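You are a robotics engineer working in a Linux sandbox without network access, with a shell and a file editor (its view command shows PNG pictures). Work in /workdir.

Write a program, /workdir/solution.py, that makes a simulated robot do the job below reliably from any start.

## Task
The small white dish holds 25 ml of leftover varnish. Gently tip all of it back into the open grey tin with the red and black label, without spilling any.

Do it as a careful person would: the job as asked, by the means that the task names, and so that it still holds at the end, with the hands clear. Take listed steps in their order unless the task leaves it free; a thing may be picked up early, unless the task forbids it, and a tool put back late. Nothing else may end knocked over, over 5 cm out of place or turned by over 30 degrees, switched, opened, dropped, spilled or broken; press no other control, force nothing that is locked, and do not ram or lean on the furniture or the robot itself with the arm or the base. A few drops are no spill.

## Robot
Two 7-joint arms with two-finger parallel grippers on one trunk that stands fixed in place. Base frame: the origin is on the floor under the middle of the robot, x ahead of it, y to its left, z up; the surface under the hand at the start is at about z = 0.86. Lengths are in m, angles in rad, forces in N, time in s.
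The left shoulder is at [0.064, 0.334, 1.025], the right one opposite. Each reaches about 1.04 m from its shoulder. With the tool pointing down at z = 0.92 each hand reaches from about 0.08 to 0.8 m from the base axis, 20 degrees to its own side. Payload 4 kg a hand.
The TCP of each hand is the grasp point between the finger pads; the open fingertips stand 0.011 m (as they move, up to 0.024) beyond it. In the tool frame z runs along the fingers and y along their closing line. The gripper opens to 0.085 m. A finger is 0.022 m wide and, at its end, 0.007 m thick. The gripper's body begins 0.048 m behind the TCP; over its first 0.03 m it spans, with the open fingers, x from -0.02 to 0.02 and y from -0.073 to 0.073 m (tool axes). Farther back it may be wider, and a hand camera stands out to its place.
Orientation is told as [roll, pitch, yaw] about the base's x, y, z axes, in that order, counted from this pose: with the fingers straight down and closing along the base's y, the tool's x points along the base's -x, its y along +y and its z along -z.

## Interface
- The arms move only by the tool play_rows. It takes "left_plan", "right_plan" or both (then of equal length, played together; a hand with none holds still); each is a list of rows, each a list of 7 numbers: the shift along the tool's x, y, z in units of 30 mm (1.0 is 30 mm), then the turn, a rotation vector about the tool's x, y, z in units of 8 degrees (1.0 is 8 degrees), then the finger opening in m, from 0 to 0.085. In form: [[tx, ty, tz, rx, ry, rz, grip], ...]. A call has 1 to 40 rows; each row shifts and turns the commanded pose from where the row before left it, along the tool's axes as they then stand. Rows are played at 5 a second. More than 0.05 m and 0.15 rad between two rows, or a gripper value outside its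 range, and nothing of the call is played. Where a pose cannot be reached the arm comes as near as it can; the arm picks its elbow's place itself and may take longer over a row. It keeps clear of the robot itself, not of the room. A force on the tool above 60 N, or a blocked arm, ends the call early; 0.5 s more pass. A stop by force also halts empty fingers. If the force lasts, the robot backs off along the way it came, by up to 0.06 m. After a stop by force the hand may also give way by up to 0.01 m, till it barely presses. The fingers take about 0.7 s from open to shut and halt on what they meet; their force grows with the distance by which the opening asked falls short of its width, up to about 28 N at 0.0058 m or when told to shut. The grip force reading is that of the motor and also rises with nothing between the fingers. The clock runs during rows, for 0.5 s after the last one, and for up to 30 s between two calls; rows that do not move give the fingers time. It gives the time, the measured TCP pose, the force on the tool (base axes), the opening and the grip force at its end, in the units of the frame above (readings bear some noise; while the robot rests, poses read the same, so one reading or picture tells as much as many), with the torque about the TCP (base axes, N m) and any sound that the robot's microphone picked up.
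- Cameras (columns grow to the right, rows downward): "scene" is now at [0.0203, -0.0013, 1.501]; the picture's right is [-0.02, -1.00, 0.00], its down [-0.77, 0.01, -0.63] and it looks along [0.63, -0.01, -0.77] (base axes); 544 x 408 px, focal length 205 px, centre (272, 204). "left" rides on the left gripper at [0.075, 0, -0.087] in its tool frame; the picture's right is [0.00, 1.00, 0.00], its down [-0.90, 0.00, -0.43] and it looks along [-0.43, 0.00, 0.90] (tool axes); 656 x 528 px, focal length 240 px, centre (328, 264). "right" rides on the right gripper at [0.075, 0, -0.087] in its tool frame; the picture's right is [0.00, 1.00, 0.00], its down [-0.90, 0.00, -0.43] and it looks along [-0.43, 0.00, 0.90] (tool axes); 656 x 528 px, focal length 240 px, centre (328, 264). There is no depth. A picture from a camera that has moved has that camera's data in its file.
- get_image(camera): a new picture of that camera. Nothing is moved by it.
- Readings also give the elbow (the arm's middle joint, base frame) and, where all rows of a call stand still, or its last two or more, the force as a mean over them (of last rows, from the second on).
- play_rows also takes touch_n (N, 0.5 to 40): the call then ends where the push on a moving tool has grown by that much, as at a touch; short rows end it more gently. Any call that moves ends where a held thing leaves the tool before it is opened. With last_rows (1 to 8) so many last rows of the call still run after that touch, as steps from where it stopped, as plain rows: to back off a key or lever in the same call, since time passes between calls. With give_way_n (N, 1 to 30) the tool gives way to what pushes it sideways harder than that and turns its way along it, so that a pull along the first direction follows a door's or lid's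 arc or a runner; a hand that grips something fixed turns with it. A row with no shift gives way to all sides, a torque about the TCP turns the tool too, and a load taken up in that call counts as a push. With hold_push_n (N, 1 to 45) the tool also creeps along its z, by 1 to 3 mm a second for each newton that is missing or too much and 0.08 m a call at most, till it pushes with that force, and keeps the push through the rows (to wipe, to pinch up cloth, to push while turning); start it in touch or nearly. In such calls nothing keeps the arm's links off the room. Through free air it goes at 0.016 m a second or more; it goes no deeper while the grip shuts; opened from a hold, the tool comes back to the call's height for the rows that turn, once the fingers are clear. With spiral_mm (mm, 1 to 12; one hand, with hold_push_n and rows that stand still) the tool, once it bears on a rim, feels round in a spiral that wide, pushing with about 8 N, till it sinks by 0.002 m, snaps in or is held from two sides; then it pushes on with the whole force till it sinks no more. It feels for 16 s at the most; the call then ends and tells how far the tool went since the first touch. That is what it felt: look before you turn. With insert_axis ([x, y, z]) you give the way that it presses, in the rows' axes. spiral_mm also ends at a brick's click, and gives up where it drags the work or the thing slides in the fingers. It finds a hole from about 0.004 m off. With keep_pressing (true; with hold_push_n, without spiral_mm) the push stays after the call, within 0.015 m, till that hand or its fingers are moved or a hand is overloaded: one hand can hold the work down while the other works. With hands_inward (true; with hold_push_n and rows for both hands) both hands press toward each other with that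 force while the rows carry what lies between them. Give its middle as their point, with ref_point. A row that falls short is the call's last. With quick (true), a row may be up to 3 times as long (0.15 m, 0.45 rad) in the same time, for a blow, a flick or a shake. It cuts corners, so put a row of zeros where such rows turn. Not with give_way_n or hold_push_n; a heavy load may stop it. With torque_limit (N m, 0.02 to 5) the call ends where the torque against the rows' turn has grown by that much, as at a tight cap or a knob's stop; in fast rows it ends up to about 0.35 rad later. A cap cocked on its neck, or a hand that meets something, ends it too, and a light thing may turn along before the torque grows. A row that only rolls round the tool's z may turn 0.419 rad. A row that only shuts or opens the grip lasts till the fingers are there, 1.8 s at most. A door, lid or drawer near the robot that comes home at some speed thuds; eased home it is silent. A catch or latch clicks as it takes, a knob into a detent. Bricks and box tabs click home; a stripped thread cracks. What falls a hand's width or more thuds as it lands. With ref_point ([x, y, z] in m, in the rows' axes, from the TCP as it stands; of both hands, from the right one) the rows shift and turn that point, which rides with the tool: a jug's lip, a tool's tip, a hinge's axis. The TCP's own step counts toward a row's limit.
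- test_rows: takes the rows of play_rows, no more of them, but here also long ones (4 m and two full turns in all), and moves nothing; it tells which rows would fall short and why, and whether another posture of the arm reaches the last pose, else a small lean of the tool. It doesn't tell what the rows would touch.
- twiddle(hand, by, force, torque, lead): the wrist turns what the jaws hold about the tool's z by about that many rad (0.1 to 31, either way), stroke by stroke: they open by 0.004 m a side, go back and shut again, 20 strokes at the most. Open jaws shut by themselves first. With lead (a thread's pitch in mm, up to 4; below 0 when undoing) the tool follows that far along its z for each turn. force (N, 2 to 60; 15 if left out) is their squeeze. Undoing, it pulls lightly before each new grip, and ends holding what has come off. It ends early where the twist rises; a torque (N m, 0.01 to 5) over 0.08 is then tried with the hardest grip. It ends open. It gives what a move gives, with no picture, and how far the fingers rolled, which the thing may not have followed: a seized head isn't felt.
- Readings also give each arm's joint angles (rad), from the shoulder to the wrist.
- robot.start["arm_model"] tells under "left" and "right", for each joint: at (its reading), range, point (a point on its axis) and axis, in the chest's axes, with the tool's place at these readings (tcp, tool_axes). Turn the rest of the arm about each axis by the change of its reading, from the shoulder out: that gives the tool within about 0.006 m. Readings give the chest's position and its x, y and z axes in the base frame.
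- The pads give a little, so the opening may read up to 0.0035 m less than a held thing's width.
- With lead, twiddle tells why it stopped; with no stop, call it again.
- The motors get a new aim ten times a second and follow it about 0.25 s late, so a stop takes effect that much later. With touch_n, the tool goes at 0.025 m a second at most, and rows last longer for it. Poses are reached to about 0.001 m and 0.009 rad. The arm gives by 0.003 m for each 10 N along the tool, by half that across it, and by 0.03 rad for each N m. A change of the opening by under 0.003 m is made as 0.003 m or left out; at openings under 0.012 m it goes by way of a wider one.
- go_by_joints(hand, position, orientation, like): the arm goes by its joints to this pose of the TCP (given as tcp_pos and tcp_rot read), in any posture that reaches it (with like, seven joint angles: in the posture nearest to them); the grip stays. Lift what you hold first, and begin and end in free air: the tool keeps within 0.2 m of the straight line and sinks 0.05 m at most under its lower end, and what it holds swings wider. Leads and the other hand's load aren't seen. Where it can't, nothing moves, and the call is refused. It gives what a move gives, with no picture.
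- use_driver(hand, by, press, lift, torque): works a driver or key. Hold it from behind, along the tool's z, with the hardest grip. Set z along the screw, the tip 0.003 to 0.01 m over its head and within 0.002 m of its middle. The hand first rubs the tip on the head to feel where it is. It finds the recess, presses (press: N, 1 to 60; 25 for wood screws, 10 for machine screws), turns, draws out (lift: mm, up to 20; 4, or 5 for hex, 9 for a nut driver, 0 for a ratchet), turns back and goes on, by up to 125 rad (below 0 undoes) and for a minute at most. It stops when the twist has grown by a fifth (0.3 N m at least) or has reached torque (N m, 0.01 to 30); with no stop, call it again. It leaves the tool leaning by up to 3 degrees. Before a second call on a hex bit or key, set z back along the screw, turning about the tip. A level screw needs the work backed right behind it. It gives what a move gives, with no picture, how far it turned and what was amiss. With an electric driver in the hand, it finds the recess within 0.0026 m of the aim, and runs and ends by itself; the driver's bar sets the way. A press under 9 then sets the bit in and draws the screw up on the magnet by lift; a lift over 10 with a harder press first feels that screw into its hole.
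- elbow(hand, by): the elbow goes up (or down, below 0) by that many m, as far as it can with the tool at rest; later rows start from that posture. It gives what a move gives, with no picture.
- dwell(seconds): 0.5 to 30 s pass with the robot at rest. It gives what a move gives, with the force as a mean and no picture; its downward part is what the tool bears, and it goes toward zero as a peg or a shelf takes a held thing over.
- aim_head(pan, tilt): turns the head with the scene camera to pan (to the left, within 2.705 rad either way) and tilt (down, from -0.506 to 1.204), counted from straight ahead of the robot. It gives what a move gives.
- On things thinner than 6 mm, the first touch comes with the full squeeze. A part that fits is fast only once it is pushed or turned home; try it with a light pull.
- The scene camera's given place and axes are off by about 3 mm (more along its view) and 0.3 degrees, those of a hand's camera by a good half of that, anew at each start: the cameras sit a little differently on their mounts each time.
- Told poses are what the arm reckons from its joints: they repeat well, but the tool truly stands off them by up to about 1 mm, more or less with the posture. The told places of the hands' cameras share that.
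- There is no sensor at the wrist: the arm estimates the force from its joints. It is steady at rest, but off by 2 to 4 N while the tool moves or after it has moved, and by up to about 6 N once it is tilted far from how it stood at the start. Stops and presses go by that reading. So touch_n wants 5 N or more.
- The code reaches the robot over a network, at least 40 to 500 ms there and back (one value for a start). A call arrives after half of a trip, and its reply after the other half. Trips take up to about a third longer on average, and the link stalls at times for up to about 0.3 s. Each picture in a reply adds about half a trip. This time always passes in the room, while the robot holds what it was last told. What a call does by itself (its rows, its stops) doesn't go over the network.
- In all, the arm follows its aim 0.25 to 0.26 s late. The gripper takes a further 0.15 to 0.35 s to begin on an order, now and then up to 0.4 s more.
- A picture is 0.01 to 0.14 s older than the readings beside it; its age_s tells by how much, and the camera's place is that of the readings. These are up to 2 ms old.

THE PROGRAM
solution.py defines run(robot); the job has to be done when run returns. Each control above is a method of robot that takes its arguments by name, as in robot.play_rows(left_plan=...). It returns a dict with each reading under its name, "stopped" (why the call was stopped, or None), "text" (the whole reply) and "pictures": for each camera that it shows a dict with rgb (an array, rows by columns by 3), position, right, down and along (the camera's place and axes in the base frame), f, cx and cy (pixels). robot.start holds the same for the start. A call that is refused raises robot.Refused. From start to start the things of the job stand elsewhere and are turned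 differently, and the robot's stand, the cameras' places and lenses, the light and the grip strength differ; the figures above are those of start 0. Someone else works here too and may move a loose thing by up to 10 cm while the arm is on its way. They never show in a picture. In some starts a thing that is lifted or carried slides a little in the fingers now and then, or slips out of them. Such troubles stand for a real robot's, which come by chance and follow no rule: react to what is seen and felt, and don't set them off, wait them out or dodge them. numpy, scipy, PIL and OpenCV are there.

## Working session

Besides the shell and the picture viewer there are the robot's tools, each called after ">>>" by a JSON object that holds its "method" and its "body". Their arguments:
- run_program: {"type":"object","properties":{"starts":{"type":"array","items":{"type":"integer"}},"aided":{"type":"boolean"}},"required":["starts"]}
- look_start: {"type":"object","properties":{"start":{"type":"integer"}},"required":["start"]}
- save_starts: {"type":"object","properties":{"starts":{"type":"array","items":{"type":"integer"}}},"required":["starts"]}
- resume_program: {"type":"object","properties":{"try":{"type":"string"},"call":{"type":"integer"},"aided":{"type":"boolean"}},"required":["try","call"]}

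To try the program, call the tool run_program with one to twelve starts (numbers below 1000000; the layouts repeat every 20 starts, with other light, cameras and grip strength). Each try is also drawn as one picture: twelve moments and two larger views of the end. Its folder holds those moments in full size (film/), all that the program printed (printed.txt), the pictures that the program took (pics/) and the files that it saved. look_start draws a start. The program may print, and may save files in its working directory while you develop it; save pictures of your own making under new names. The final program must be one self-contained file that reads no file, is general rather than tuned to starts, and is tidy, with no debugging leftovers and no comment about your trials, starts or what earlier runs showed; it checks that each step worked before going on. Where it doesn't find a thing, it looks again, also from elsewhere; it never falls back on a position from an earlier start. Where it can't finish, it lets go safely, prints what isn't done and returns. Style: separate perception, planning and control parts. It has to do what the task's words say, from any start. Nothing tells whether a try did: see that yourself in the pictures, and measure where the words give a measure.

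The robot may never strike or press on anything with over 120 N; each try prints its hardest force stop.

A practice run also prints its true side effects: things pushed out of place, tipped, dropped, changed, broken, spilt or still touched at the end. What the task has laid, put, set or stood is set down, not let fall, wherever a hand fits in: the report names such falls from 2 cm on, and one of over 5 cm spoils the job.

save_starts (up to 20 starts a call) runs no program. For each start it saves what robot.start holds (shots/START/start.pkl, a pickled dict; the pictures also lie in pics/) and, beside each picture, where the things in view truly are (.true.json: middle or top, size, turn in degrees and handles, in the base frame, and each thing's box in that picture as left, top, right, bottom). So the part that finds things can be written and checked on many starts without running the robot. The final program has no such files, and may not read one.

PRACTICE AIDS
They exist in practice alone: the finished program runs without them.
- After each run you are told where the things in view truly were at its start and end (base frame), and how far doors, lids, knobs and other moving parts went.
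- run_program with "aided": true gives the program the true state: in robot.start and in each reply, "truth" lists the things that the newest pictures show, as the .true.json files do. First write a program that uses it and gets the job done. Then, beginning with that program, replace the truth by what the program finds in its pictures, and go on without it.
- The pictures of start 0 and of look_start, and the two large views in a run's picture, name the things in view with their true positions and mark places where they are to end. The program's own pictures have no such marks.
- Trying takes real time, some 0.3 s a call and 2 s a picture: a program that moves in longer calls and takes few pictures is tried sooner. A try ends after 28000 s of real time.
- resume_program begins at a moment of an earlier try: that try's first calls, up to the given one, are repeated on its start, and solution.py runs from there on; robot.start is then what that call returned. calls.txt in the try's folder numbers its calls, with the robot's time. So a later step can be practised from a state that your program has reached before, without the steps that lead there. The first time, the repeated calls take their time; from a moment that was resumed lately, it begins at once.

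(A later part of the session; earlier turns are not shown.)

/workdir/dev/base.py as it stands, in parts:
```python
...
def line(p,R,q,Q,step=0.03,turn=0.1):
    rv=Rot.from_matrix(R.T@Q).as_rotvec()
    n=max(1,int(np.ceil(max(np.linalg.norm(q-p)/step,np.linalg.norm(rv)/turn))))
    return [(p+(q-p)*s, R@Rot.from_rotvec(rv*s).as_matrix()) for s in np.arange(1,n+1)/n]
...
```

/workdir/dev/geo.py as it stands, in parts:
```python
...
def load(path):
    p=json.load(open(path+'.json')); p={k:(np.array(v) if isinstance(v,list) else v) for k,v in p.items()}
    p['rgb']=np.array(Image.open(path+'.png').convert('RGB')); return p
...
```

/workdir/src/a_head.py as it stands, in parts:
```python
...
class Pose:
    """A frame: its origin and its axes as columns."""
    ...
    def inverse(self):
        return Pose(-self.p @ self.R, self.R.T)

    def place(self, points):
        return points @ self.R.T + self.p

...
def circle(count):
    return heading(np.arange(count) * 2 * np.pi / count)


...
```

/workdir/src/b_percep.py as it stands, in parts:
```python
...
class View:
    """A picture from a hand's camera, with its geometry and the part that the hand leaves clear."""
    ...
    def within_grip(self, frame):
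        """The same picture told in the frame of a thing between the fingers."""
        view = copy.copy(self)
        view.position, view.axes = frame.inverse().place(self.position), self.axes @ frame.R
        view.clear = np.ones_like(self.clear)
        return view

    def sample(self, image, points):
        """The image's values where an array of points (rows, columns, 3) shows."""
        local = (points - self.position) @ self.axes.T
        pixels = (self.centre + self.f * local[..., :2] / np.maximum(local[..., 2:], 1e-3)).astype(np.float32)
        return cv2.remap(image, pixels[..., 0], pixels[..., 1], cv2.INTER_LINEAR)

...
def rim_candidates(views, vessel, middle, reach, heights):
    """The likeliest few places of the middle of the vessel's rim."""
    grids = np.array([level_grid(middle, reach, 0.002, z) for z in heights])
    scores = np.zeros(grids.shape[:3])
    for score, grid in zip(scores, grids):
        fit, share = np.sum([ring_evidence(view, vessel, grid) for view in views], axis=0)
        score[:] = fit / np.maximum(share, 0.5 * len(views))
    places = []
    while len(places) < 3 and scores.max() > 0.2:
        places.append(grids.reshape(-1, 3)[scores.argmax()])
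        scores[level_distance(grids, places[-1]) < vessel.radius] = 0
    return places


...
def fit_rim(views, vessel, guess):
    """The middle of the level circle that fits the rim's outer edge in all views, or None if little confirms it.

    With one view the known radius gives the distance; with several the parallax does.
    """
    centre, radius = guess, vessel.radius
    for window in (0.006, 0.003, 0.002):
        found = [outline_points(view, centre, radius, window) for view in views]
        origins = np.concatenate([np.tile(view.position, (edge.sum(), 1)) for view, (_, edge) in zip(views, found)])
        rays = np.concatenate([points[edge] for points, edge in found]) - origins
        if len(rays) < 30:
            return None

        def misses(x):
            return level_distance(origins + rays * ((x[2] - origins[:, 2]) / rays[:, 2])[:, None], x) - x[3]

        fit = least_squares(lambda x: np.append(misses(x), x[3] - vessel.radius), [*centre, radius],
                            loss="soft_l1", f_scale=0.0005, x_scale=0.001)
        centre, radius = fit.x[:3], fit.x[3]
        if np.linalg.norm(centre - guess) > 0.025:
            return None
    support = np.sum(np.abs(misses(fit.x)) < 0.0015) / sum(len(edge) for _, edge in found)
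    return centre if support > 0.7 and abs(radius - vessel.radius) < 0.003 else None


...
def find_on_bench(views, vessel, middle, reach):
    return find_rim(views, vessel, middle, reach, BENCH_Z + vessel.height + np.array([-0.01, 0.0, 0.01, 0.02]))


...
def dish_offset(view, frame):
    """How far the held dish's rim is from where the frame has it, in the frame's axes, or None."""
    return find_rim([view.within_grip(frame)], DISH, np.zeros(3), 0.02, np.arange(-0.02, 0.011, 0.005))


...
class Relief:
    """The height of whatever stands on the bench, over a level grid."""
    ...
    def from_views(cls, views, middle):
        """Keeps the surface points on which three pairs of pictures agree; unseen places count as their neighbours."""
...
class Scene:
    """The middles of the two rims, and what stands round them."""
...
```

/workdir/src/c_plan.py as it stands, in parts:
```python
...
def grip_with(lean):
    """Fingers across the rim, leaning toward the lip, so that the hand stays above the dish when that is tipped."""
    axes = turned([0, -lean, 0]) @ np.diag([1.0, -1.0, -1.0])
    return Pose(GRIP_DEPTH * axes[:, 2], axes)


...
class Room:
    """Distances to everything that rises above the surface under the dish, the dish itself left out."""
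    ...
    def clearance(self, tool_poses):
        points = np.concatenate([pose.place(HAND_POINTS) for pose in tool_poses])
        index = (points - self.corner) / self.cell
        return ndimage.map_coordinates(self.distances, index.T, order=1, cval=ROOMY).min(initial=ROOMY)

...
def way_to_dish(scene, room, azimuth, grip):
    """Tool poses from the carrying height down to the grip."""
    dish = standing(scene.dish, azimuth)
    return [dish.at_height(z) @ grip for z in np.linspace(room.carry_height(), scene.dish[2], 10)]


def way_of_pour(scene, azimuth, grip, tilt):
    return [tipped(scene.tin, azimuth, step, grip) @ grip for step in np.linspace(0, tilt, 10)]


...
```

```bash
cd /workdir && cat src/c_plan.py dev/t_plan.py dev/base.py dev/aided_v2.py; ls runs
```

```text
# ------------------------------------------------------------------ planning
#
# Moves are planned for the dish's frame: the origin in the middle of the rim, z out of the
# opening, x toward the lip that pours. A grip is the tool's pose in that frame.

LEANS = np.radians([24, 30, 36, 42])
FULL_TILT, UTMOST_TILT = np.radians([102, 114])
GRIP_DEPTH = 0.005      # of the TCP beyond the rim's middle, along the fingers
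POUR_GAP = 0.02         # between the tin's rim and the lowest part of dish or fingers
ROOMY, TIGHT = 0.025, 0.004


def box_points(x, y, z):
    ticks = [np.linspace(low, high, int(np.ceil((high - low) / 0.012)) + 1) for low, high in (x, y, z)]
    return np.stack(np.meshgrid(*ticks), -1).reshape(-1, 3)


def mirrored(points):
    return np.concatenate([points, points * [1, -1, 1]])


def tube_points(radius, z):
    return np.concatenate([radius * circle(20) + height * UP for height in np.arange(*z, 0.015)])


FINGER_POINTS = mirrored(box_points((-0.011, 0.011), (0.034, 0.053), (-0.02, 0.018)))
HAND_POINTS = np.concatenate([
    FINGER_POINTS,
    mirrored(box_points((-0.02, 0.02), (0.034, 0.073), (-0.10, -0.02))),    # finger links
    tube_points(0.04, (-0.205, -0.095)),                                    # gripper body
    tube_points(0.05, (-0.37, -0.21)),                                      # wrist
    box_points((0.065, 0.10), (-0.015, 0.015), (-0.115, -0.082)),           # camera
    box_points((0.04, 0.082), (-0.047, 0.047), (-0.167, -0.138)),           # wrist housing
])
DISH_POINTS = np.concatenate([DISH.radius * circle(24), DISH_FOOT_RADIUS * circle(24) - DISH.height * UP])


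def grip_with(lean):
    """Fingers across the rim, leaning toward the lip, so that the hand stays above the dish when that is tipped."""
    axes = turned([0, -lean, 0]) @ np.diag([1.0, -1.0, -1.0])
    return Pose(GRIP_DEPTH * axes[:, 2], axes)


def standing(rim, azimuth):
    return Pose(rim, turned(azimuth * UP))


def tipped(tin, azimuth, tilt, grip):
    """The dish with its lip over the tin's middle, as low as dish and fingers allow."""
    axes = turned(azimuth * UP) @ turned([0, tilt, 0])
    from_lip = Pose(-DISH.radius * axes[:, 0], axes)
    lowest = from_lip.place(np.concatenate([DISH_POINTS, grip.place(FINGER_POINTS)]))[:, 2].min()
    return from_lip.shifted(tin + (POUR_GAP - lowest) * UP)


class Room:
    """Distances to everything that rises above the surface under the dish, the dish itself left out."""

    def __init__(self, scene):
        relief, self.cell = scene.relief, Relief.CELL
        to_dish, to_tin = level_distance(relief.grid, scene.dish), level_distance(relief.grid, scene.tin)
        ground = np.median(relief.heights[np.abs(to_dish - DISH.radius - 0.025) < 0.01])
        heights = np.where(relief.heights > ground + 0.006, relief.heights, -np.inf)
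        heights[to_dish < DISH.radius + 0.01] = -np.inf
        heights[to_tin < TIN.radius] = scene.tin[2]
        self.corner = relief.grid[0, 0]
        levels = np.arange(Relief.LOWEST, Relief.HIGHEST + 2 * ROOMY, self.cell)
        self.distances = self.cell * ndimage.distance_transform_edt(levels > heights[..., None] + 1e-6)
        self.top = heights[np.minimum(to_dish, to_tin) < 0.16].max()

    def clearance(self, tool_poses):
        points = np.concatenate([pose.place(HAND_POINTS) for pose in tool_poses])
        index = (points - self.corner) / self.cell
        return ndimage.map_coordinates(self.distances, index.T, order=1, cval=ROOMY).min(initial=ROOMY)

    def carry_height(self):
        """The height of the dish's rim at which its foot passes over everything near."""
        return self.top + ROOMY + DISH.height


@dataclass(frozen=True)
class Plan:
    lean: float
    take_azimuth: float
    pour_azimuth: float


def way_to_dish(scene, room, azimuth, grip):
    """Tool poses from the carrying height down to the grip."""
    dish = standing(scene.dish, azimuth)
    return [dish.at_height(z) @ grip for z in np.linspace(room.carry_height(), scene.dish[2], 10)]


def way_of_pour(scene, azimuth, grip, tilt):
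    return [tipped(scene.tin, azimuth, step, grip) @ grip for step in np.linspace(0, tilt, 10)]


def carry_way(start, end, start_azimuth, end_azimuth, height, shares):
    """Level dish frames between two places; the azimuths are not wrapped, as the wrist cannot turn on and on."""
    return [standing(start + share * (end - start), start_azimuth + share * (end_azimuth - start_azimuth)).at_height(height)
            for share in shares]


def pour_choices(scene, room, grip):
    """(worth, azimuth) of the pours that have room. Tipping is easiest across the line from the shoulder."""
    outward = scene.tin - RIGHT_SHOULDER
    across = np.arctan2(outward[1], outward[0]) - np.pi / 2
    choices = []
    for side, cost in ((across, 0.0), (across + np.pi, 0.008)):
        for off in np.radians(np.arange(-40, 41, 10)):
            usual, utmost = (room.clearance(way_of_pour(scene, side + off, grip, tilt)[4:]) for tilt in (FULL_TILT, UTMOST_TILT))
            if usual > TIGHT:
                choices.append((usual + 0.3 * utmost - cost - 0.015 * off ** 2, side + off))
    return choices


def ranked_plans(scene, room):
    """All ways to take and tip the dish that have room: the roomiest with the least turn between them first."""
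    ranked = []
    for lean in LEANS:
        grip = grip_with(lean)
        pours = pour_choices(scene, room, grip)
        for take in np.radians(np.arange(-110, 181, 10)):
            clearance = room.clearance(way_to_dish(scene, room, take, grip))
            if clearance > TIGHT:
                ranked += [(1.5 * clearance + worth - 0.003 * abs(take - pour), Plan(lean, take, pour)) for worth, pour in pours]
    return [plan for _, plan in sorted(ranked, key=lambda entry: -entry[0])]


def hand_turn(start, azimuth, goal):
    """Tool poses from a start with the fingers down and the camera toward the trunk to a goal at this azimuth."""
    turn = azimuth - np.pi
    unturned = Pose(goal.p, turned(-turn * UP) @ goal.R)

    def at(share):
        pose = start.toward(unturned, share)
        return Pose(pose.p, turned(share * turn * UP) @ pose.R)
    return at


def survey_poses(middle):
    """A grid of viewpoints over the middle, in an order that winds through it."""
    spots = [(x, y * side) for x, side in ((0.08, 1), (0.01, -1), (-0.06, 1)) for y in (-0.08, 0.0, 0.08)]
    return [Pose(np.array([middle[0] + x + 0.02, middle[1] + y, BENCH_Z + 0.33]), TOOL_DOWN) for x, y in spots]

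import sys,glob,pickle,time,json
exec(''.join(open(f).read() for f in sorted(glob.glob('src/[abc]_*.py'))))
from PIL import Image
np.set_printoptions(precision=1,suppress=True,linewidth=170)
out=[]
for d in sorted(glob.glob('runs/00[45]_*'))[:6]:
    R=[pickle.load(open(f,'rb')) for f in sorted(glob.glob(d+'/0[0-5]_s?.pkl'))]
    V=[View(r['pictures']['right']) for r in R]
    t0=time.time(); m=np.array([0.45,-0.1]); sc=Scene(find_on_bench(V,DISH,m,0.25),find_on_bench(V,TIN,m,0.25),Relief.from_views(V,m)); t1=time.time()
    room=Room(sc); pl=ranked_plans(sc,room); p=pl[0]; g=grip_with(p.lean)
    print(d,'%.1f %.1f'%(t1-t0,time.time()-t1),len(pl),np.degrees([p.lean,p.take_azimuth,p.pour_azimuth]),'top %.3f'%room.top,1000*np.array([room.clearance(way_to_dish(sc,room,p.take_azimuth,g)),room.clearance(way_of_pour(sc,p.pour_azimuth,g,FULL_TILT)),room.clearance(way_of_pour(sc,p.pour_azimuth,g,UTMOST_TILT))]))
    H=sc.relief.heights
    im=cv2.applyColorMap(np.clip((H-0.85)/0.2*255,0,255).astype(np.uint8),cv2.COLORMAP_TURBO)[...,::-1].copy()
    out.append(cv2.resize(im[::-1,::-1],None,fx=2,fy=2,interpolation=cv2.INTER_NEAREST))
Image.fromarray(np.vstack([np.hstack(out[:3]),np.hstack(out[3:6])])).save('pics/a.png')
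# held dish
for d in sorted(glob.glob('runs/00[45]_*')):
    lean=np.radians(42 if '004' in d else 33); line=[]
    for n in ('at','over','p24','p48','p72','p102','back'):
        r=pickle.load(open(glob.glob(d+f'/*_{n}.pkl')[0],'rb')); v=View(r['pictures']['right'])
        Ct=np.array([[0,1,0],[-0.9026,0,-0.4305],[-0.4305,0,0.9026]]); R=v.axes.T@Ct; tool=Pose(v.position-R@[0.075,0,-0.087],R)
        fr=tool@grip_with(lean).inverse(); o=dish_offset(v,fr)
        line.append(f"{n} {None if o is None else o*1000}"+(f" v{varnish_share(v,fr@Pose(o,np.eye(3))):.2f}" if o is not None and n in('at','over','back') else ''))
    print(d[5:],' '.join(line))
import numpy as np, pickle, time
_f=open('log.txt','w') if __name__!='base' else None
def print_(*a):
    import builtins; builtins.print(*a,file=_f,flush=True)
from scipy.spatial.transform import Rotation as Rot
R0 = np.diag([-1.0, 1.0, -1.0])
def rot_of(rpy): return Rot.from_euler('xyz', rpy).as_matrix() @ R0
def rpy_of(R): return Rot.from_matrix(R @ R0.T).as_euler('xyz')
def pose(rep, h): return np.array(rep[h+'_tcp_pos']), rot_of(rep[h+'_tcp_rot'])
def rows_through(p, R, poses, grip):
    rows=[]
    for q, Q in poses:
        rows.append([*(R.T@(q-p)/0.03), *(Rot.from_matrix(R.T@Q).as_rotvec()/np.radians(8)), grip])
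        p,R=q,Q
    return [[float(v) for v in r] for r in rows]
def line(p,R,q,Q,step=0.03,turn=0.1):
    rv=Rot.from_matrix(R.T@Q).as_rotvec()
    n=max(1,int(np.ceil(max(np.linalg.norm(q-p)/step,np.linalg.norm(rv)/turn))))
    return [(p+(q-p)*s, R@Rot.from_rotvec(rv*s).as_matrix()) for s in np.arange(1,n+1)/n]
def lean_rot(az, lean):
    """tool leaning so that it points along horizontal azimuth az; camera on the upper side"""
    d=np.array([np.cos(az),np.sin(az),0]); up=np.array([0,0,1.])
    z=d*np.sin(lean)-up*np.cos(lean); x=d*np.cos(lean)+up*np.sin(lean)
    return np.c_[x,np.cross(z,x),z]
class A:
    def __init__(s, robot): s.r=robot; s.rep=robot.start; s.n=0; s.cmd={h:pose(s.rep,h) for h in ('left','right')}
    def go(s,h,q,Q,grip=0.085,step=0.03,turn=0.1,**kw):
        p,R=s.cmd[h]
        return s.path(h,line(p,R,np.array(q,float),Q,step,turn),grip,**kw)
    def path(s,h,poses,grip,**kw):
        p,R=s.cmd[h]
        r=s.play(h,rows_through(p,R,poses,grip),**kw)
        m=pose(r,h); q,Q=poses[-1]
        e=np.linalg.norm(m[0]-q); ea=Rot.from_matrix(m[1].T@Q).magnitude()
        print_('   err',round(e,4),round(ea,3))
        s.cmd[h]=poses[-1] if e<0.004 and ea<0.03 and not r['stopped'] else m
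        if e>0.004: print_(r['text'][:600])
        return r
    def test(s,h,poses,grip=0.085):
        p,R=s.cmd[h]
        return s.r.test_rows(**{h+'_plan':rows_through(p,R,poses,grip)})
    def play(s,h,rows,**kw):
        for i in range(0,len(rows),40):
            s.rep=s.r.play_rows(**{h+'_plan':rows[i:i+40]},**kw)
            if s.rep['stopped']: print_('STOP',s.rep['stopped']); break
        r=s.rep
        print_('t',r['t'],h,r[h+'_tcp_pos'],r[h+'_tcp_rot'],'F',r[h+'_contact_force'],'gap',r[h+'_finger_gap'],r[h+'_gripper_force'],'q',r[h+'_joint angles'],'el',r[h+'_elbow'],list(r.get('pictures',{})))
        return r
    def snap(s,cam,name):
        r=s.r.get_image(camera=cam)
        pickle.dump(dict(r),open(f'{s.n:02d}_{name}.pkl','wb')); s.n+=1
        return r
def truth(rep,name):
    for t in rep.get('truth',[]):
        if t['name']==name: return t

def ease(n):
    s=np.arange(1,n+1)/n
    return s-np.sin(2*np.pi*s)/(2*np.pi)*0.8
def look_at(cam, target, up=np.array([0,0,1.])):
    al=np.array(target,float)-cam; al/=np.linalg.norm(al)
    right=np.cross(al,up); right/=np.linalg.norm(right); down=np.cross(al,right)
    C=np.c_[right,down,al]; Ct=np.array([[0,1,0],[-0.9026,0,-0.4305],[-0.4305,0,0.9026]]).T
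    R=C@Ct.T
    return np.array(cam)-R@np.array([0.075,0,-0.087]), R
import numpy as np, pickle, time
_f=open('log.txt','w') if __name__!='base' else None
def print_(*a):
    import builtins; builtins.print(*a,file=_f,flush=True)
from scipy.spatial.transform import Rotation as Rot
R0 = np.diag([-1.0, 1.0, -1.0])
def rot_of(rpy): return Rot.from_euler('xyz', rpy).as_matrix() @ R0
def rpy_of(R): return Rot.from_matrix(R @ R0.T).as_euler('xyz')
def pose(rep, h): return np.array(rep[h+'_tcp_pos']), rot_of(rep[h+'_tcp_rot'])
def rows_through(p, R, poses, grip):
    rows=[]
    for q, Q in poses:
        rows.append([*(R.T@(q-p)/0.03), *(Rot.from_matrix(R.T@Q).as_rotvec()/np.radians(8)), grip])
        p,R=q,Q
    return [[float(v) for v in r] for r in rows]
def line(p,R,q,Q,step=0.03,turn=0.1):
    rv=Rot.from_matrix(R.T@Q).as_rotvec()
    n=max(1,int(np.ceil(max(np.linalg.norm(q-p)/step,np.linalg.norm(rv)/turn))))
    return [(p+(q-p)*s, R@Rot.from_rotvec(rv*s).as_matrix()) for s in np.arange(1,n+1)/n]
def lean_rot(az, lean):
    """tool leaning so that it points along horizontal azimuth az; camera on the upper side"""
    d=np.array([np.cos(az),np.sin(az),0]); up=np.array([0,0,1.])
    z=d*np.sin(lean)-up*np.cos(lean); x=d*np.cos(lean)+up*np.sin(lean)
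    return np.c_[x,np.cross(z,x),z]
class A:
    def __init__(s, robot): s.r=robot; s.rep=robot.start; s.n=0; s.cmd={h:pose(s.rep,h) for h in ('left','right')}
    def go(s,h,q,Q,grip=0.085,step=0.03,turn=0.1,**kw):
        p,R=s.cmd[h]
        return s.path(h,line(p,R,np.array(q,float),Q,step,turn),grip,**kw)
    def path(s,h,poses,grip,**kw):
        p,R=s.cmd[h]
        r=s.play(h,rows_through(p,R,poses,grip),**kw)
        m=pose(r,h); q,Q=poses[-1]
        e=np.linalg.norm(m[0]-q); ea=Rot.from_matrix(m[1].T@Q).magnitude()
        print_('   err',round(e,4),round(ea,3))
        s.cmd[h]=poses[-1] if e<0.004 and ea<0.03 and not r['stopped'] else m
        if e>0.004: print_(r['text'][:600])
        return r
    def test(s,h,poses,grip=0.085):
        p,R=s.cmd[h]
        return s.r.test_rows(**{h+'_plan':rows_through(p,R,poses,grip)})
    def play(s,h,rows,**kw):
        for i in range(0,len(rows),40):
            s.rep=s.r.play_rows(**{h+'_plan':rows[i:i+40]},**kw)
            if s.rep['stopped']: print_('STOP',s.rep['stopped']); break
        r=s.rep
        print_('t',r['t'],h,r[h+'_tcp_pos'],r[h+'_tcp_rot'],'F',r[h+'_contact_force'],'gap',r[h+'_finger_gap'],r[h+'_gripper_force'],'q',r[h+'_joint angles'],'el',r[h+'_elbow'],list(r.get('pictures',{})))
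        return r
    def snap(s,cam,name):
        r=s.r.get_image(camera=cam)
        pickle.dump(dict(r),open(f'{s.n:02d}_{name}.pkl','wb')); s.n+=1
        return r
def truth(rep,name):
    for t in rep.get('truth',[]):
        if t['name']==name: return t

def ease(n):
    s=np.arange(1,n+1)/n
    return s-np.sin(2*np.pi*s)/(2*np.pi)*0.8
def look_at(cam, target, up=np.array([0,0,1.])):
    al=np.array(target,float)-cam; al/=np.linalg.norm(al)
    right=np.cross(al,up); right/=np.linalg.norm(right); down=np.cross(al,right)
    C=np.c_[right,down,al]; Ct=np.array([[0,1,0],[-0.9026,0,-0.4305],[-0.4305,0,0.9026]]).T
    R=C@Ct.T
    return np.array(cam)-R@np.array([0.075,0,-0.087]), R
def run(robot):
    a=A(robot)
    def log(tag,r=None):
        r=r or a.rep
        d=truth(r,'glue dish'); t=truth(r,'polyurethane tin')
        rel=None
        if d:
            p,R=pose(a.rep,'right'); rel=np.round(1000*R.T@(np.array(d['centre'])-p),1)
        print_('##',tag,a.rep['t'],d and (d['centre'],d['yaw'],d['tilt']),rel,t and t['centre'][:2],a.rep['right_finger_gap'],a.rep['right_gripper_force'],a.rep['stopped'])
        return d,t
    log('start')
    a.go('left',[0.42,0.38,1.25],rot_of([0,0,0.7]))
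    log('parked')
    a.rep=robot.go_by_joints(hand='right',position=[0.47,-0.26,1.18],orientation=[0,0,0],like=[-0.8,0.6,-1.4,1.2,0.5,1.7,2.6])
    a.cmd['right']=pose(a.rep,'right')
    log('s0',a.snap('right','s0'))
    for k,p in enumerate([(0.47,-0.19,1.18),(0.47,-0.12,1.18),(0.47,-0.04,1.18),(0.54,-0.08,1.18),(0.54,-0.18,1.18)]):
        a.go('right',p,R0); d,t=log('s',a.snap('right',f's{k+1}'))
    dish=np.array(d['centre']); dish[2]=0.897
    tin=np.array(t['centre']); tin[2]=0.986
    az=np.radians(125); lean=np.radians(33); azp=np.radians(-60)
    Q=lean_rot(az,lean)
    a.go('right',dish+[0,0,0.18],Q)
    d,t=log('high',a.snap('right','high')); dish[:2]=d['centre'][:2]
    a.go('right',dish+[0,0,0.06],Q)
    d,t=log('pre',a.snap('right','pre')); dish[:2]=d['centre'][:2]
    g=dish+Q[:,2]*0.008
    a.go('right',g+[0,0,0.06],Q)
    a.go('right',g,Q,step=0.01,touch_n=8)
    log('at',a.snap('right','at'))
    G=0.0
    r=a.play('right',[[0,0,0,0,0,0,G]]*1); log('grip')
    P=[(g+[0,0,0.19*s],Q) for s in ease(18)]
    for k in range(6):
        a.path('right',P[3*k:3*k+3],G); log('lift')
        if a.rep['right_finger_gap']<0.05: print('LOST'); a.snap('right','lost'); return
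    a.snap('right','up')
    d0=np.array([np.cos(az),np.sin(az),0]); dp=np.array([np.cos(azp),np.sin(azp),0])
    lip_t=Q.T@(dish+0.034*d0-g)
    def pp(th):
        R=lean_rot(azp,lean-th)
        h=0.027+0.025*max(0,np.cos(th))
        return tin-0.008*dp+[0,0,h]-R@lip_t, R
    p0=g+[0,0,0.19]; p1=pp(0)[0]; p1[2]=p0[2]
    P=[(p0+(p1-p0)*s**2,lean_rot(az+(azp-az)*s,lean)) for s in ease(48)]
    for k in range(8):
        a.path('right',P[6*k:6*k+6],G); log('carry')
        if a.rep['right_finger_gap']<0.05: print('LOST'); a.snap('right','lost'); return
    d,t=log('over',a.snap('right','over')); tin[:2]=t['centre'][:2]
    a.go('right',*pp(0),grip=G,step=0.008)
    t0=0
    for t1 in (24,48,72,102):
        a.path('right',[pp(np.radians(t)) for t in np.arange(t0+1.5,t1+0.1,1.5)],G)
        log(f'p{t1}',a.snap('right',f'p{t1}'))
        t0=t1
    a.rep=robot.dwell(seconds=4)
    log('drain',a.snap('right','drain'))
    a.path('right',[pp(np.radians(t)) for t in np.arange(t0-3,-0.1,-3)],G)
    log('back',a.snap('right','back'))
    a.go('right',*P[-1],grip=G,step=0.02)
    a.path('right',P[::-1][1:],G); log('carry')
    a.go('right',g+[0,0,0.03],Q,grip=G,step=0.02); log('down')
    a.go('right',g+[0,0,-0.002],Q,grip=G,step=0.003,touch_n=6); log('touch')
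    a.play('right',[[0,0,0,0,0,0,0.085]]); log('open')
    a.go('right',g+[0,0,0.15],Q,step=0.02)
    log('end',a.snap('right','end'))
    if abs(robot.start['left_tcp_pos'][0]-0.4593)<0.001:
        a.go('right',[0.5,-0.1,1.2],R0)
        a.go('left',*look_at(np.array([0.47,0.17,1.36]),[0.47,-0.1,1.25])); a.snap('left','side')
        a.go('right',[0.5,-0.1,1.2],rot_of([0,0,-1.57])); a.snap('left','front')
002_start0
003_start0
004_start0
004_start3
004_start6
005_start12
005_start25
005_start3
005_start47
006_start3
007_start3
```

```bash
cd /workdir && cat > dev/t_dbg.py <<'E'
import sys,glob,pickle,time,json
exec(''.join(open(f).read() for f in sorted(glob.glob('src/[abc]_*.py'))))
from PIL import Image
np.set_printoptions(precision=1,suppress=True,linewidth=200)
out=[]
for d in sorted(glob.glob('runs/00[45]_*'))[:6]:
    R=[pickle.load(open(f,'rb')) for f in sorted(glob.glob(d+'/0[0-5]_s?.pkl'))]
    V=[View(r['pictures']['right']) for r in R]
    t0=time.time(); m=np.array([0.45,-0.1]); sc=Scene(find_on_bench(V,DISH,m,0.25),find_on_bench(V,TIN,m,0.25),Relief.from_views(V,m)); t1=time.time()
    room=Room(sc); g=grip_with(np.radians(30))
    print(d,'%.1f'%(t1-t0),sc.dish*1000,sc.tin*1000,room.top)
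    print(' take',np.array([1000*room.clearance(way_to_dish(sc,room,a,g)) for a in np.radians(np.arange(-110,181,20))]))
    print(' pour',np.array([1000*room.clearance(way_of_pour(sc,a,g,FULL_TILT)) for a in np.radians(np.arange(-110,181,20))]))
    H=sc.relief.heights
    im=cv2.applyColorMap(np.clip((H-0.85)/0.2*255,0,255).astype(np.uint8),cv2.COLORMAP_TURBO)[...,::-1].copy()
    out.append(cv2.resize(im[::-1,::-1],None,fx=2,fy=2,interpolation=cv2.INTER_NEAREST))
Image.fromarray(np.vstack([np.hstack(out[:3]),np.hstack(out[3:6])])).save('pics/a.png')
print(g.R, g.p*1000)
E
python3 dev/t_dbg.py
```

```text
runs/004_start0 2.8 [ 498.3 -108.8  897.7] [ 356.4 -169.7  989. ] 1.024
 take [0.3 0.2 0.3 0.  0.8 0.9 0.  0.7 0.3 0.3 0.2 0.3 1.8 0.6 0.5]
 pour [24.7 23.8 22.7 22.7 25.  25.  25.  24.5 22.9  6.3  0.   0.   0.   0.  23.8]
runs/004_start3 2.5 [ 504.  -131.7  898.1] [ 358.  -171.2  988.3] 1.02
 take [0.7 2.5 1.2 0.5 0.8 1.5 0.  0.1 0.8 0.3 2.5 1.1 0.  1.6 1.2]
 pour [25.  25.  25.  25.  25.  25.  25.  25.  22.1  3.6  0.   0.   0.   0.  22.2]
runs/004_start6 2.5 [485.6 -10.1 895. ] [ 359.5 -119.2  985.2] 1.02
 take [1.4 0.9 0.2 0.  0.  0.1 0.5 0.3 0.7 0.  0.9 0.3 0.8 0.  0.4]
 pour [24.2 23.1 23.4 24.8 22.8 23.4 24.5 24.6 23.   5.1  2.9  0.   0.   7.5 23. ]
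runs/005_start12 2.5 [575.9 -75.3 897.2] [ 406.9 -170.8  988.7] 1.02
 take [0.9 2.6 0.4 0.7 0.  1.3 0.9 1.8 1.4 1.6 0.4 0.1 0.  0.  0.9]
 pour [22.5 21.7 18.8 22.6 22.6 22.4 25.  19.  18.6  3.5  0.   0.   0.   0.  19.7]
runs/005_start25 2.6 [492.5 -10.9 895.7] [ 358.  -118.6  985.6] 1.02
 take [1.  2.  0.7 0.8 0.  0.3 0.3 0.  0.8 0.7 1.7 0.1 0.  0.  0.3]
 pour [23.5 20.8 24.1 23.2 23.4 25.  24.1 24.3 23.3  5.2  3.   0.   0.   0.  23.8]
runs/005_start3 2.6 [ 504.4 -131.5  897.4] [ 358.1 -171.2  987.6] 1.02
 take [0.5 1.6 1.3 0.9 0.  0.4 0.  1.4 0.9 0.  2.1 0.7 1.7 1.8 3.3]
 pour [25.  25.  25.  25.  25.  25.  25.  25.  25.   5.5  0.7  0.   0.   0.  25. ]
[[ 0.9  0.   0.5]
 [ 0.  -1.   0. ]
 [ 0.5  0.  -0.9]] [ 2.5  0.  -4.3]
```

View /workdir/pics/a.png

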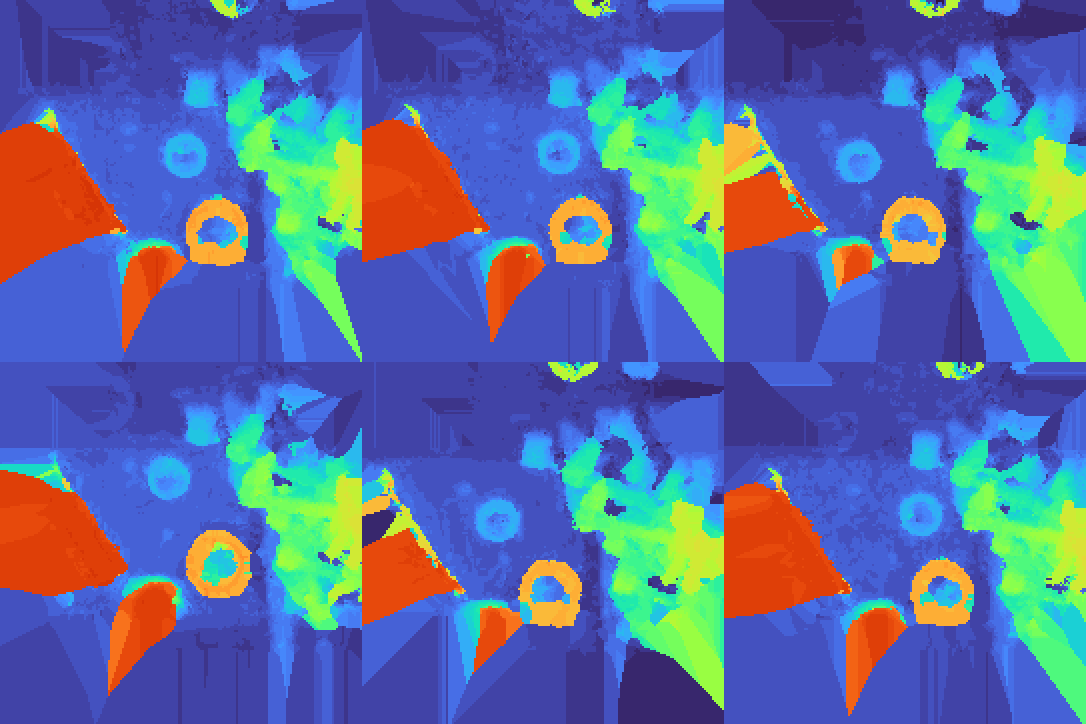

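```bash
cd /workdir && python3 - <<'E'
s=open('src/c_plan.py').read()
s=s.replace("""        heights[to_dish < DISH.radius + 0.01] = -np.inf
""","""        heights[(to_dish < DISH.radius + 0.02) & (heights < scene.dish[2] + 0.015)] = -np.inf
""").replace("np.abs(to_dish - DISH.radius - 0.025) < 0.01","np.abs(to_dish - DISH.radius - 0.03) < 0.01")
open('src/c_plan.py','w').write(s)
E
python3 dev/t_dbg.py; python3 dev/t_plan.py
```

```text
runs/004_start0 2.9 [ 498.3 -108.8  897.7] [ 356.4 -169.7  989. ] 1.024
 take [25.  22.5 23.6 19.3  3.8  5.   4.3  1.9 12.1  1.2 14.7 19.6 10.3  1.8  4.5]
 pour [24.7 23.8 22.7 22.7 25.  25.  25.  24.5 22.9  6.3  0.   0.   0.   0.  23.8]
runs/004_start3 2.6 [ 504.  -131.7  898.1] [ 358.  -171.2  988.3] 1.02
 take [ 6.8 20.1 20.   8.4  0.8  7.6  0.   1.7  4.8  0.3 13.2 17.3  7.6  4.1  1.2]
 pour [25.  25.  25.  25.  25.  25.  25.  25.  22.1  3.6  0.   0.   0.   0.  22.2]
runs/004_start6 2.7 [485.6 -10.1 895. ] [ 359.5 -119.2  985.2] 1.02
 take [ 9.3  7.  10.9 12.2  1.3  0.1  9.5 10.1  9.9 17.4  8.5  6.7  3.6  2.9  9.3]
 pour [24.2 23.1 23.4 24.8 22.8 23.4 24.5 24.6 23.   5.1  2.9  0.   0.   7.5 23. ]
runs/005_start12 2.6 [575.9 -75.3 897.2] [ 406.9 -170.8  988.7] 1.02
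 take [23.3 21.5 10.6  2.9  2.   2.9  7.8 20.7 21.9 13.1 11.3  2.5  2.9  1.6  6.3]
 pour [22.5 21.7 18.8 22.6 22.6 22.4 25.  19.  18.6  3.5  0.   0.   0.   0.  19.7]
runs/005_start25 2.7 [492.5 -10.9 895.7] [ 358.  -118.6  985.6] 1.02
 take [13.4 13.8  4.2  3.4  0.7  5.9 16.8 14.8 12.6 19.   7.1  3.1  0.3  4.3 17.4]
 pour [23.5 20.8 24.1 23.2 23.4 25.  24.1 24.3 23.3  5.2  3.   0.   0.   0.  23.8]
runs/005_start3 2.8 [ 504.4 -131.5  897.4] [ 358.1 -171.2  987.6] 1.02
 take [ 6.9 20.1 19.   8.8  0.   7.7  1.1  1.4  4.8  0.  13.5 18.2  8.8  4.3  4.1]
 pour [25.  25.  25.  25.  25.  25.  25.  25.  25.   5.5  0.7  0.   0.   0.  25. ]
[[ 0.9  0.   0.5]
 [ 0.  -1.   0. ]
 [ 0.5  0.  -0.9]] [ 2.5  0.  -4.3]
runs/004_start0 2.8 0.4 900 [ 36.  -80.  -60.7] top 1.024 [25.  23.3 20.6]
runs/004_start3 2.7 0.5 718 [ 42. -80. -71.] top 1.020 [20.3 25.  24.9]
runs/004_start6 2.9 0.5 802 [ 24.  60. -54.] top 1.020 [23.  24.  12.1]
runs/005_start12 3.2 0.5 725 [  42.  -110.   -64.5] top 1.020 [25.  23.4 23.4]
runs/005_start25 2.7 0.4 839 [ 24.   20.  -53.8] top 1.020 [24.7 23.1 10.9]
runs/005_start3 2.5 0.4 717 [ 42. -80. -61.] top 1.020 [19.6 25.  25. ]
004_start0 at [ 2.5 -1.9  0.3] v0.93 over None p24 None p48 None p72 None p102 None back None
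004_start3 at [ 0.   0.7 -5.8] v0.97 over None p24 None p48 None p72 None p102 None back None
004_start6 at [ 3.7 -1.  -2.8] v0.85 over None p24 None p48 None p72 None p102 None back None
005_start12 at [-2.2  0.2  4.4] v0.91 over [-3.7  0.6  5.3] v0.94 p24 [-4.   0.6  4.6] p48 None p72 None p102 None back [-3.7  0.5  5.2] v0.00
005_start25 at [-2.8  0.3 -0.1] v0.93 over None p24 None p48 None p72 None p102 None back None
005_start3 at [-4.  -0.2  2.8] v0.97 over [-6.3 -1.6  3.2] v1.00 p24 [-6.2 -1.5  3.9] p48 None p72 None p102 None back None
005_start47 at [-2.8  0.1 -3.2] v0.94 over [-2.5  0.1 -2.2] v0.98 p24 [-2.5  0.1 -0.9] p48 None p72 None p102 None back None
```

```bash
cd /workdir && cat > dev/t_held.py <<'E'
import sys,glob,pickle,time,json
exec(''.join(open(f).read() for f in sorted(glob.glob('src/[abc]_*.py'))))
from PIL import Image
rows=[]
for d in sorted(glob.glob('runs/00[45]_*'))[1:7]:
    lean=np.radians(42 if '004' in d else 33); row=[]
    for n in ('at','up','over','p48','p102','back'):
        r=pickle.load(open(glob.glob(d+f'/*_{n}.pkl')[0],'rb')); v=View(r['pictures']['right'])
        im=np.ascontiguousarray(r['pictures']['right']['rgb'][230:430,218:438])
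        row.append(im)
    rows.append(np.hstack(row))
Image.fromarray(np.vstack(rows)).save('pics/a.png')
E
python3 dev/t_held.py
```

```text
(no output)
```

View /workdir/pics/a.png

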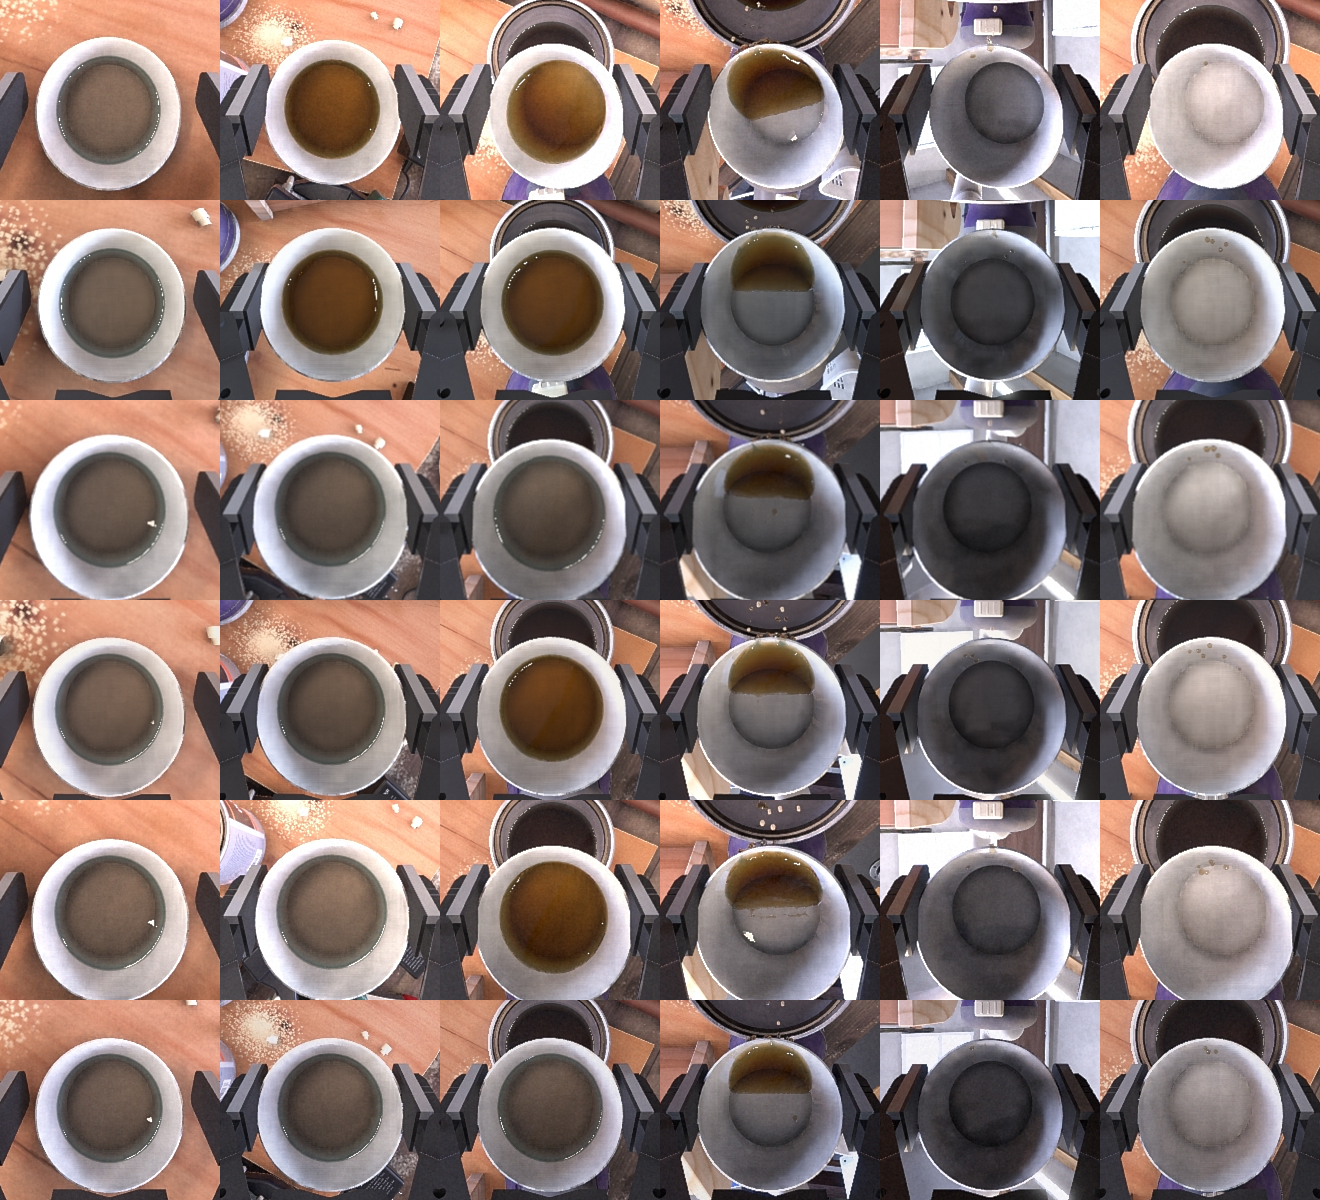

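```bash
cd /workdir && cat > dev/t_held.py <<'E'
import sys,glob,pickle,time,json
src=''.join(open(f).read() for f in sorted(glob.glob('src/[abc]_*.py')))
src=src.replace("    return centre if support > 0.7","    globals()['LAST']=(support,radius,centre)\n    return centre if support > 0.4")
exec(src)
np.set_printoptions(precision=1,suppress=True,linewidth=200)
from PIL import Image
rows=[]
for d in sorted(glob.glob('runs/00[45]_*'))[0:7]:
    lean=np.radians(42 if '004' in d else 33); row=[]; line=[]
    for n in ('at','up','over','p24','p48','back'):
        r=pickle.load(open(glob.glob(d+f'/*_{n}.pkl')[0],'rb')); v=View(r['pictures']['right'])
        Ct=np.array([[0,1,0],[-0.9026,0,-0.4305],[-0.4305,0,0.9026]]); R=v.axes.T@Ct; tool=Pose(v.position-R@[0.075,0,-0.087],R)
        fr=tool@grip_with(lean).inverse(); LAST=None; o=dish_offset(v,fr)
        im=np.ascontiguousarray(r['pictures']['right']['rgb']).copy()
        tr=[t for t in r['truth'] if t['name']=='glue dish'][0]
        if o is not None:
            P=fr.place(o+DISH.radius*circle(40)); l=(P-v.position)@v.axes.T; px=v.centre+v.f*l[:,:2]/l[:,2:]
            for p in px: cv2.circle(im,(int(round(p[0])),int(round(p[1]))),1,(255,0,0),-1)
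        line.append(f"{n} {None if o is None else o*1000} s{LAST[0]:.2f} r{LAST[1]*1000:.1f}" if LAST else n+' --')
        row.append(im[230:430,218:438])
    print(d[5:],' | '.join(line))
    rows.append(np.hstack(row))
Image.fromarray(np.vstack(rows[:6])).save('pics/a.png')
E
python3 dev/t_held.py
```

```text
004_start0 at [ 2.5 -1.9  0.3] s1.00 r33.9 | up [ 3.  -0.2 -0.1] s1.00 r33.8 | over -- | p24 -- | p48 -- | back --
004_start3 at [ 0.   0.7 -5.8] s1.00 r33.9 | up [  0.3  -1.4 -11.6] s0.99 r33.6 | over -- | p24 -- | p48 -- | back --
004_start6 at [ 3.7 -1.  -2.8] s1.00 r33.9 | up [ 4.1 -1.3 -3.2] s1.00 r33.8 | over -- | p24 -- | p48 -- | back --
005_start12 at [-2.2  0.2  4.4] s1.00 r33.9 | up [-2.  -0.4  3.6] s1.00 r33.8 | over [-3.7  0.6  5.3] s0.98 r33.3 | p24 [-4.   0.6  4.6] s0.97 r33.5 | p48 -- | back [-3.7  0.5  5.2] s0.97 r33.4
005_start25 at [-2.8  0.3 -0.1] s1.00 r33.8 | up [-2.5 -0.9  0.1] s0.98 r33.7 | over -- | p24 -- | p48 -- | back --
005_start3 at [-4.  -0.2  2.8] s1.00 r33.9 | up [-3.5 -1.1  2.5] s1.00 r33.8 | over [-6.3 -1.6  3.2] s0.99 r33.4 | p24 [-6.2 -1.5  3.9] s0.98 r33.2 | p48 -- | back --
005_start47 at [-2.8  0.1 -3.2] s1.00 r33.9 | up [-2.6 -0.3 -3.6] s1.00 r33.8 | over [-2.5  0.1 -2.2] s0.96 r33.4 | p24 [-2.5  0.1 -0.9] s0.96 r33.1 | p48 -- | back --
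```

```bash
cd /workdir && cat > dev/t_held2.py <<'E'
import sys,glob,pickle,time,json
src=''.join(open(f).read() for f in sorted(glob.glob('src/[abc]_*.py')))
src=src.replace("        if np.linalg.norm(centre - guess) > 0.025:","        print('   fit',centre*1000,radius*1000,len(rays))\n        if np.linalg.norm(centre - guess) > 0.025:")
src=src.replace("    places = []\n","    places = []\n    print('max',scores.max(axis=(1,2)).round(2).tolist())\n")
exec(src)
np.set_printoptions(precision=1,suppress=True,linewidth=200)
for d,lean in (('runs/004_start6',42),('runs/005_start25',33)):
  for n in ('up','over','back'):
    r=pickle.load(open(glob.glob(d+f'/*_{n}.pkl')[0],'rb')); v=View(r['pictures']['right'])
    Ct=np.array([[0,1,0],[-0.9026,0,-0.4305],[-0.4305,0,0.9026]]); R=v.axes.T@Ct; tool=Pose(v.position-R@[0.075,0,-0.087],R)
    fr=tool@grip_with(np.radians(lean)).inverse(); print(d,n); o=dish_offset(v,fr)
    w=v.within_grip(fr)
    P=circle(8)[:,None]*np.arange(0.028,0.042,0.001)[None,:,None]
    print(w.sample(w.paleness,P).round(0))
E
python3 dev/t_held2.py
```

```text
runs/004_start6 up
max [0.53, 1.0, 1.0, 0.93, 0.87, 0.64, 0.5]
   fit [ 4.1 -1.3 -3.2] 33.754968975154725 90
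   fit [ 4.1 -1.3 -3.1] 33.749133488847754 90
   fit [ 4.1 -1.3 -3.2] 33.752280102525106 90
[[ 67.  69.  72.  79.  85.  99. 113. 119. 121.  52.  19.  16.   5.  -3.   1.]
 [134. 132. 130. 129. 129. 129. 121.  55.  29.  17.  15.  11.  10.  12.   6.]
 [136. 133. 130.  81.  62.  60.  62.  63.  57.  36.  57.  90.  87.  87.  87.]
 [112.  68.  25.  13.  15.  14.  11.   7.   7.  11.  12.  10.  10.   9.   9.]
 [ 90.  44.   7.   6.   4.   4.   7.  12.  33.  33.  34.  33.  34.  34.  34.]
 [ 83.  83.  99.  85.  19.  18.  12.  -1.  16.  15.  14.  10.  11.   7.  -0.]
 [ 81.  82.  84.  84.  83.  70.  27.  29.  29.  29.  31.  37.  44.  96.  93.]
 [ 75.  78.  80.  82.  86.  91.  92. 100. 114.  45.  30.  33.  31.  31.  33.]]
runs/004_start6 over
max [0.46, 0.8, 0.83, 0.91, 0.81, 0.71, 0.66]
   fit [  1.   -0.1 102.1] 2.7323286827888054 90
[[ 72.  74.  76.  81.  87. 100. 107. 112. 127.  54.  12.  16.  23.  34.  46.]
 [ 81.  85.  89.  95.  99. 104. 124.  71.  40.  35.  96. 110. 124.  34.  22.]
 [ 77.  74.  77.  39.  34.  34.  35.  35.  36.  36.  62.  94.  92.  91.  91.]
 [ 75. 111.  38.  10.  14.  20.  15.  45.  12.   9.   9.   9.   5.   3.   2.]
 [ 82.  87.  98. 114. 112. 106. 109.  32.  32.  30.  30.  31.  31.  31.  31.]
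 [ 93. 104. 111.  62.  -5. -10. -11.  -8.  14.  17.  18.  14.  18.  18.  17.]
 [135. 134. 128. 127. 128. 127.  57.  59.  59.  60.  62.  39.  41.  92.  90.]
 [ 91. 114. 132. 128. 128. 128. 128. 127. 122.  34.  33.  24.  76. 128. 105.]]
runs/004_start6 back
max [0.45, 0.79, 0.89, 0.92, 0.8, 0.71, 0.59]
   fit [  1.1  -0.1 100.7] 3.130044998649836 90
[[ 65.  65.  42.  46.  69.  89.  95.  99. 123.  57.  12.  13.  12.  12.  11.]
 [ 69.  75.  79.  85.  88.  91. 121.  61.  43.  39.  38.  37.  34.  34.  17.]
 [ 70.  67.  67.  34.  29.  30.  30.  30.  32.  34.  62.  86.  85.  85.  83.]
 [ 70. 107.  31.  11.  21.  16.  10.  21.   8.  12.  12.  14.  25.  30.  11.]
 [ 78.  87.  62.  64.  66.  65.  63.  32.  29.  28.  28.  28.  28.  29.  28.]
 [ 88.  97. 104.  58.  -1.  -4.  -5.  -7.  -9.  -9. -10. -10. -10.  13.  11.]
 [127. 132. 134. 132. 130. 124.  51.  55.  54.  56.  56.  35.  40.  86.  84.]
 [ 91. 114. 130. 133. 131. 129. 128. 127. 110.  41.  40.  41.  39.  39.  44.]]
runs/005_start25 up
max [0.39, 0.6, 0.98, 0.99, 0.92, 0.7, 0.57]
   fit [-2.5 -1.   0.1] 33.68233359318323 90
   fit [-2.5 -0.9  0.1] 33.641106512962544 90
   fit [-2.5 -0.9  0.1] 33.65153097789169 90
[[117. 121. 119.  91.  17.  14.  13.  12.  10.   6.  -1.  -5.  -8.   2.   6.]
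 [126. 131. 125. 107. 101.  72.  54.  55.  56.  60.  63.  65.  64.  66.  67.]
 [118. 121. 123. 125.  88.  42.  43.  43.  44.  42.  39.  69.  84.  84.  85.]
 [111. 119. 126. 132. 134. 134. 131.  23.  -5.  -9.  -3.  -4.  -5.  -3.  -5.]
 [ 63.  65.  67.  67.  67.  71.  71.  74.  88.   5.  -5.   8.  28.  29.  26.]
 [ 74.  77.  76.  77.  77.  79.  77.  81. 114.  64.  54.  49.  36.  59.  41.]
 [ 74.  75.  76.  74.  74.  81.  23.  27.  28.  27.  27.  26.  34.  68.  65.]
 [ 74.  76.  79.  94. 108.  32.   9.   4.   8.  15.  23.  26.  23.  20.  22.]]
runs/005_start25 over
max [0.4, 0.56, 0.93, 0.97, 0.86, 0.77, 0.62]
   fit [ 3.7 -0.3 33.8] 23.377704206053526 90
[[ 99. 107. 113. 116.  10.  13.  12.  11.  12.  11.  12.  12.  12.  14.  13.]
 [ 92.  97. 103. 115.  41.  34.  34.  36.  86. 103.  91.  46.  24.  19.  16.]
 [ 75.  75.  76.  76.  61.  32.  32.  31.  31.  32.  34.  75.  87.  87.  87.]
 [ 62.  61.  63.  65.  68.  69.  70.  94.   3.  -1.  -1.   2.   1.  21.  41.]
 [ 58.  59.  62.  67.  72.  74.  78.  89. 118.  77.  78.  42.  28.  27.  26.]
 [ 78.  85.  94. 101. 108. 111. 112. 112.  82.  28.  17.  19.  21.  18.  20.]
 [115. 116. 116. 114. 114. 119.  53.  54.  55.  55.  54.  33.  46.  82.  80.]
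 [116. 115. 114. 114. 104.  63.  33.  29.  28.  27.  39.  99. 118.  81.  26.]]
runs/005_start25 back
max [0.42, 0.55, 0.92, 0.96, 0.86, 0.75, 0.62]
   fit [11.  -0.1 72. ] 11.639104072736181 90
[[ 57. 108. 118. 125.  11.  16.  15.  15.  15.  15.  15.  15.  15.  15.  14.]
 [ 94.  96. 107. 126.  34.  36.  54.  50.  51.  53.  55.  56.  52.  26.  16.]
 [ 76.  75.  76.  78.  61.  32.  33.  32.  32.  34.  36.  76.  92.  90.  91.]
 [ 62.  64.  66.  69.  73.  73.  73. 104.   6.   5.   2.   1.  -2.  -6.  -5.]
 [ 60.  62.  65.  71.  76.  78.  84.  93. 121.  72.  72.  43.  29.  29.  29.]
 [ 80.  90.  99. 107. 114. 117. 119. 119.  78.  42.  45.  44.  42.  40.  46.]
 [124. 124. 123. 121. 120. 126.  55.  60.  59.  60.  59.  34.  46.  86.  84.]
 [123. 122. 120. 121. 108.  17.  22.  29.  61.  51.  53.  57.  57.  59.  60.]]
```

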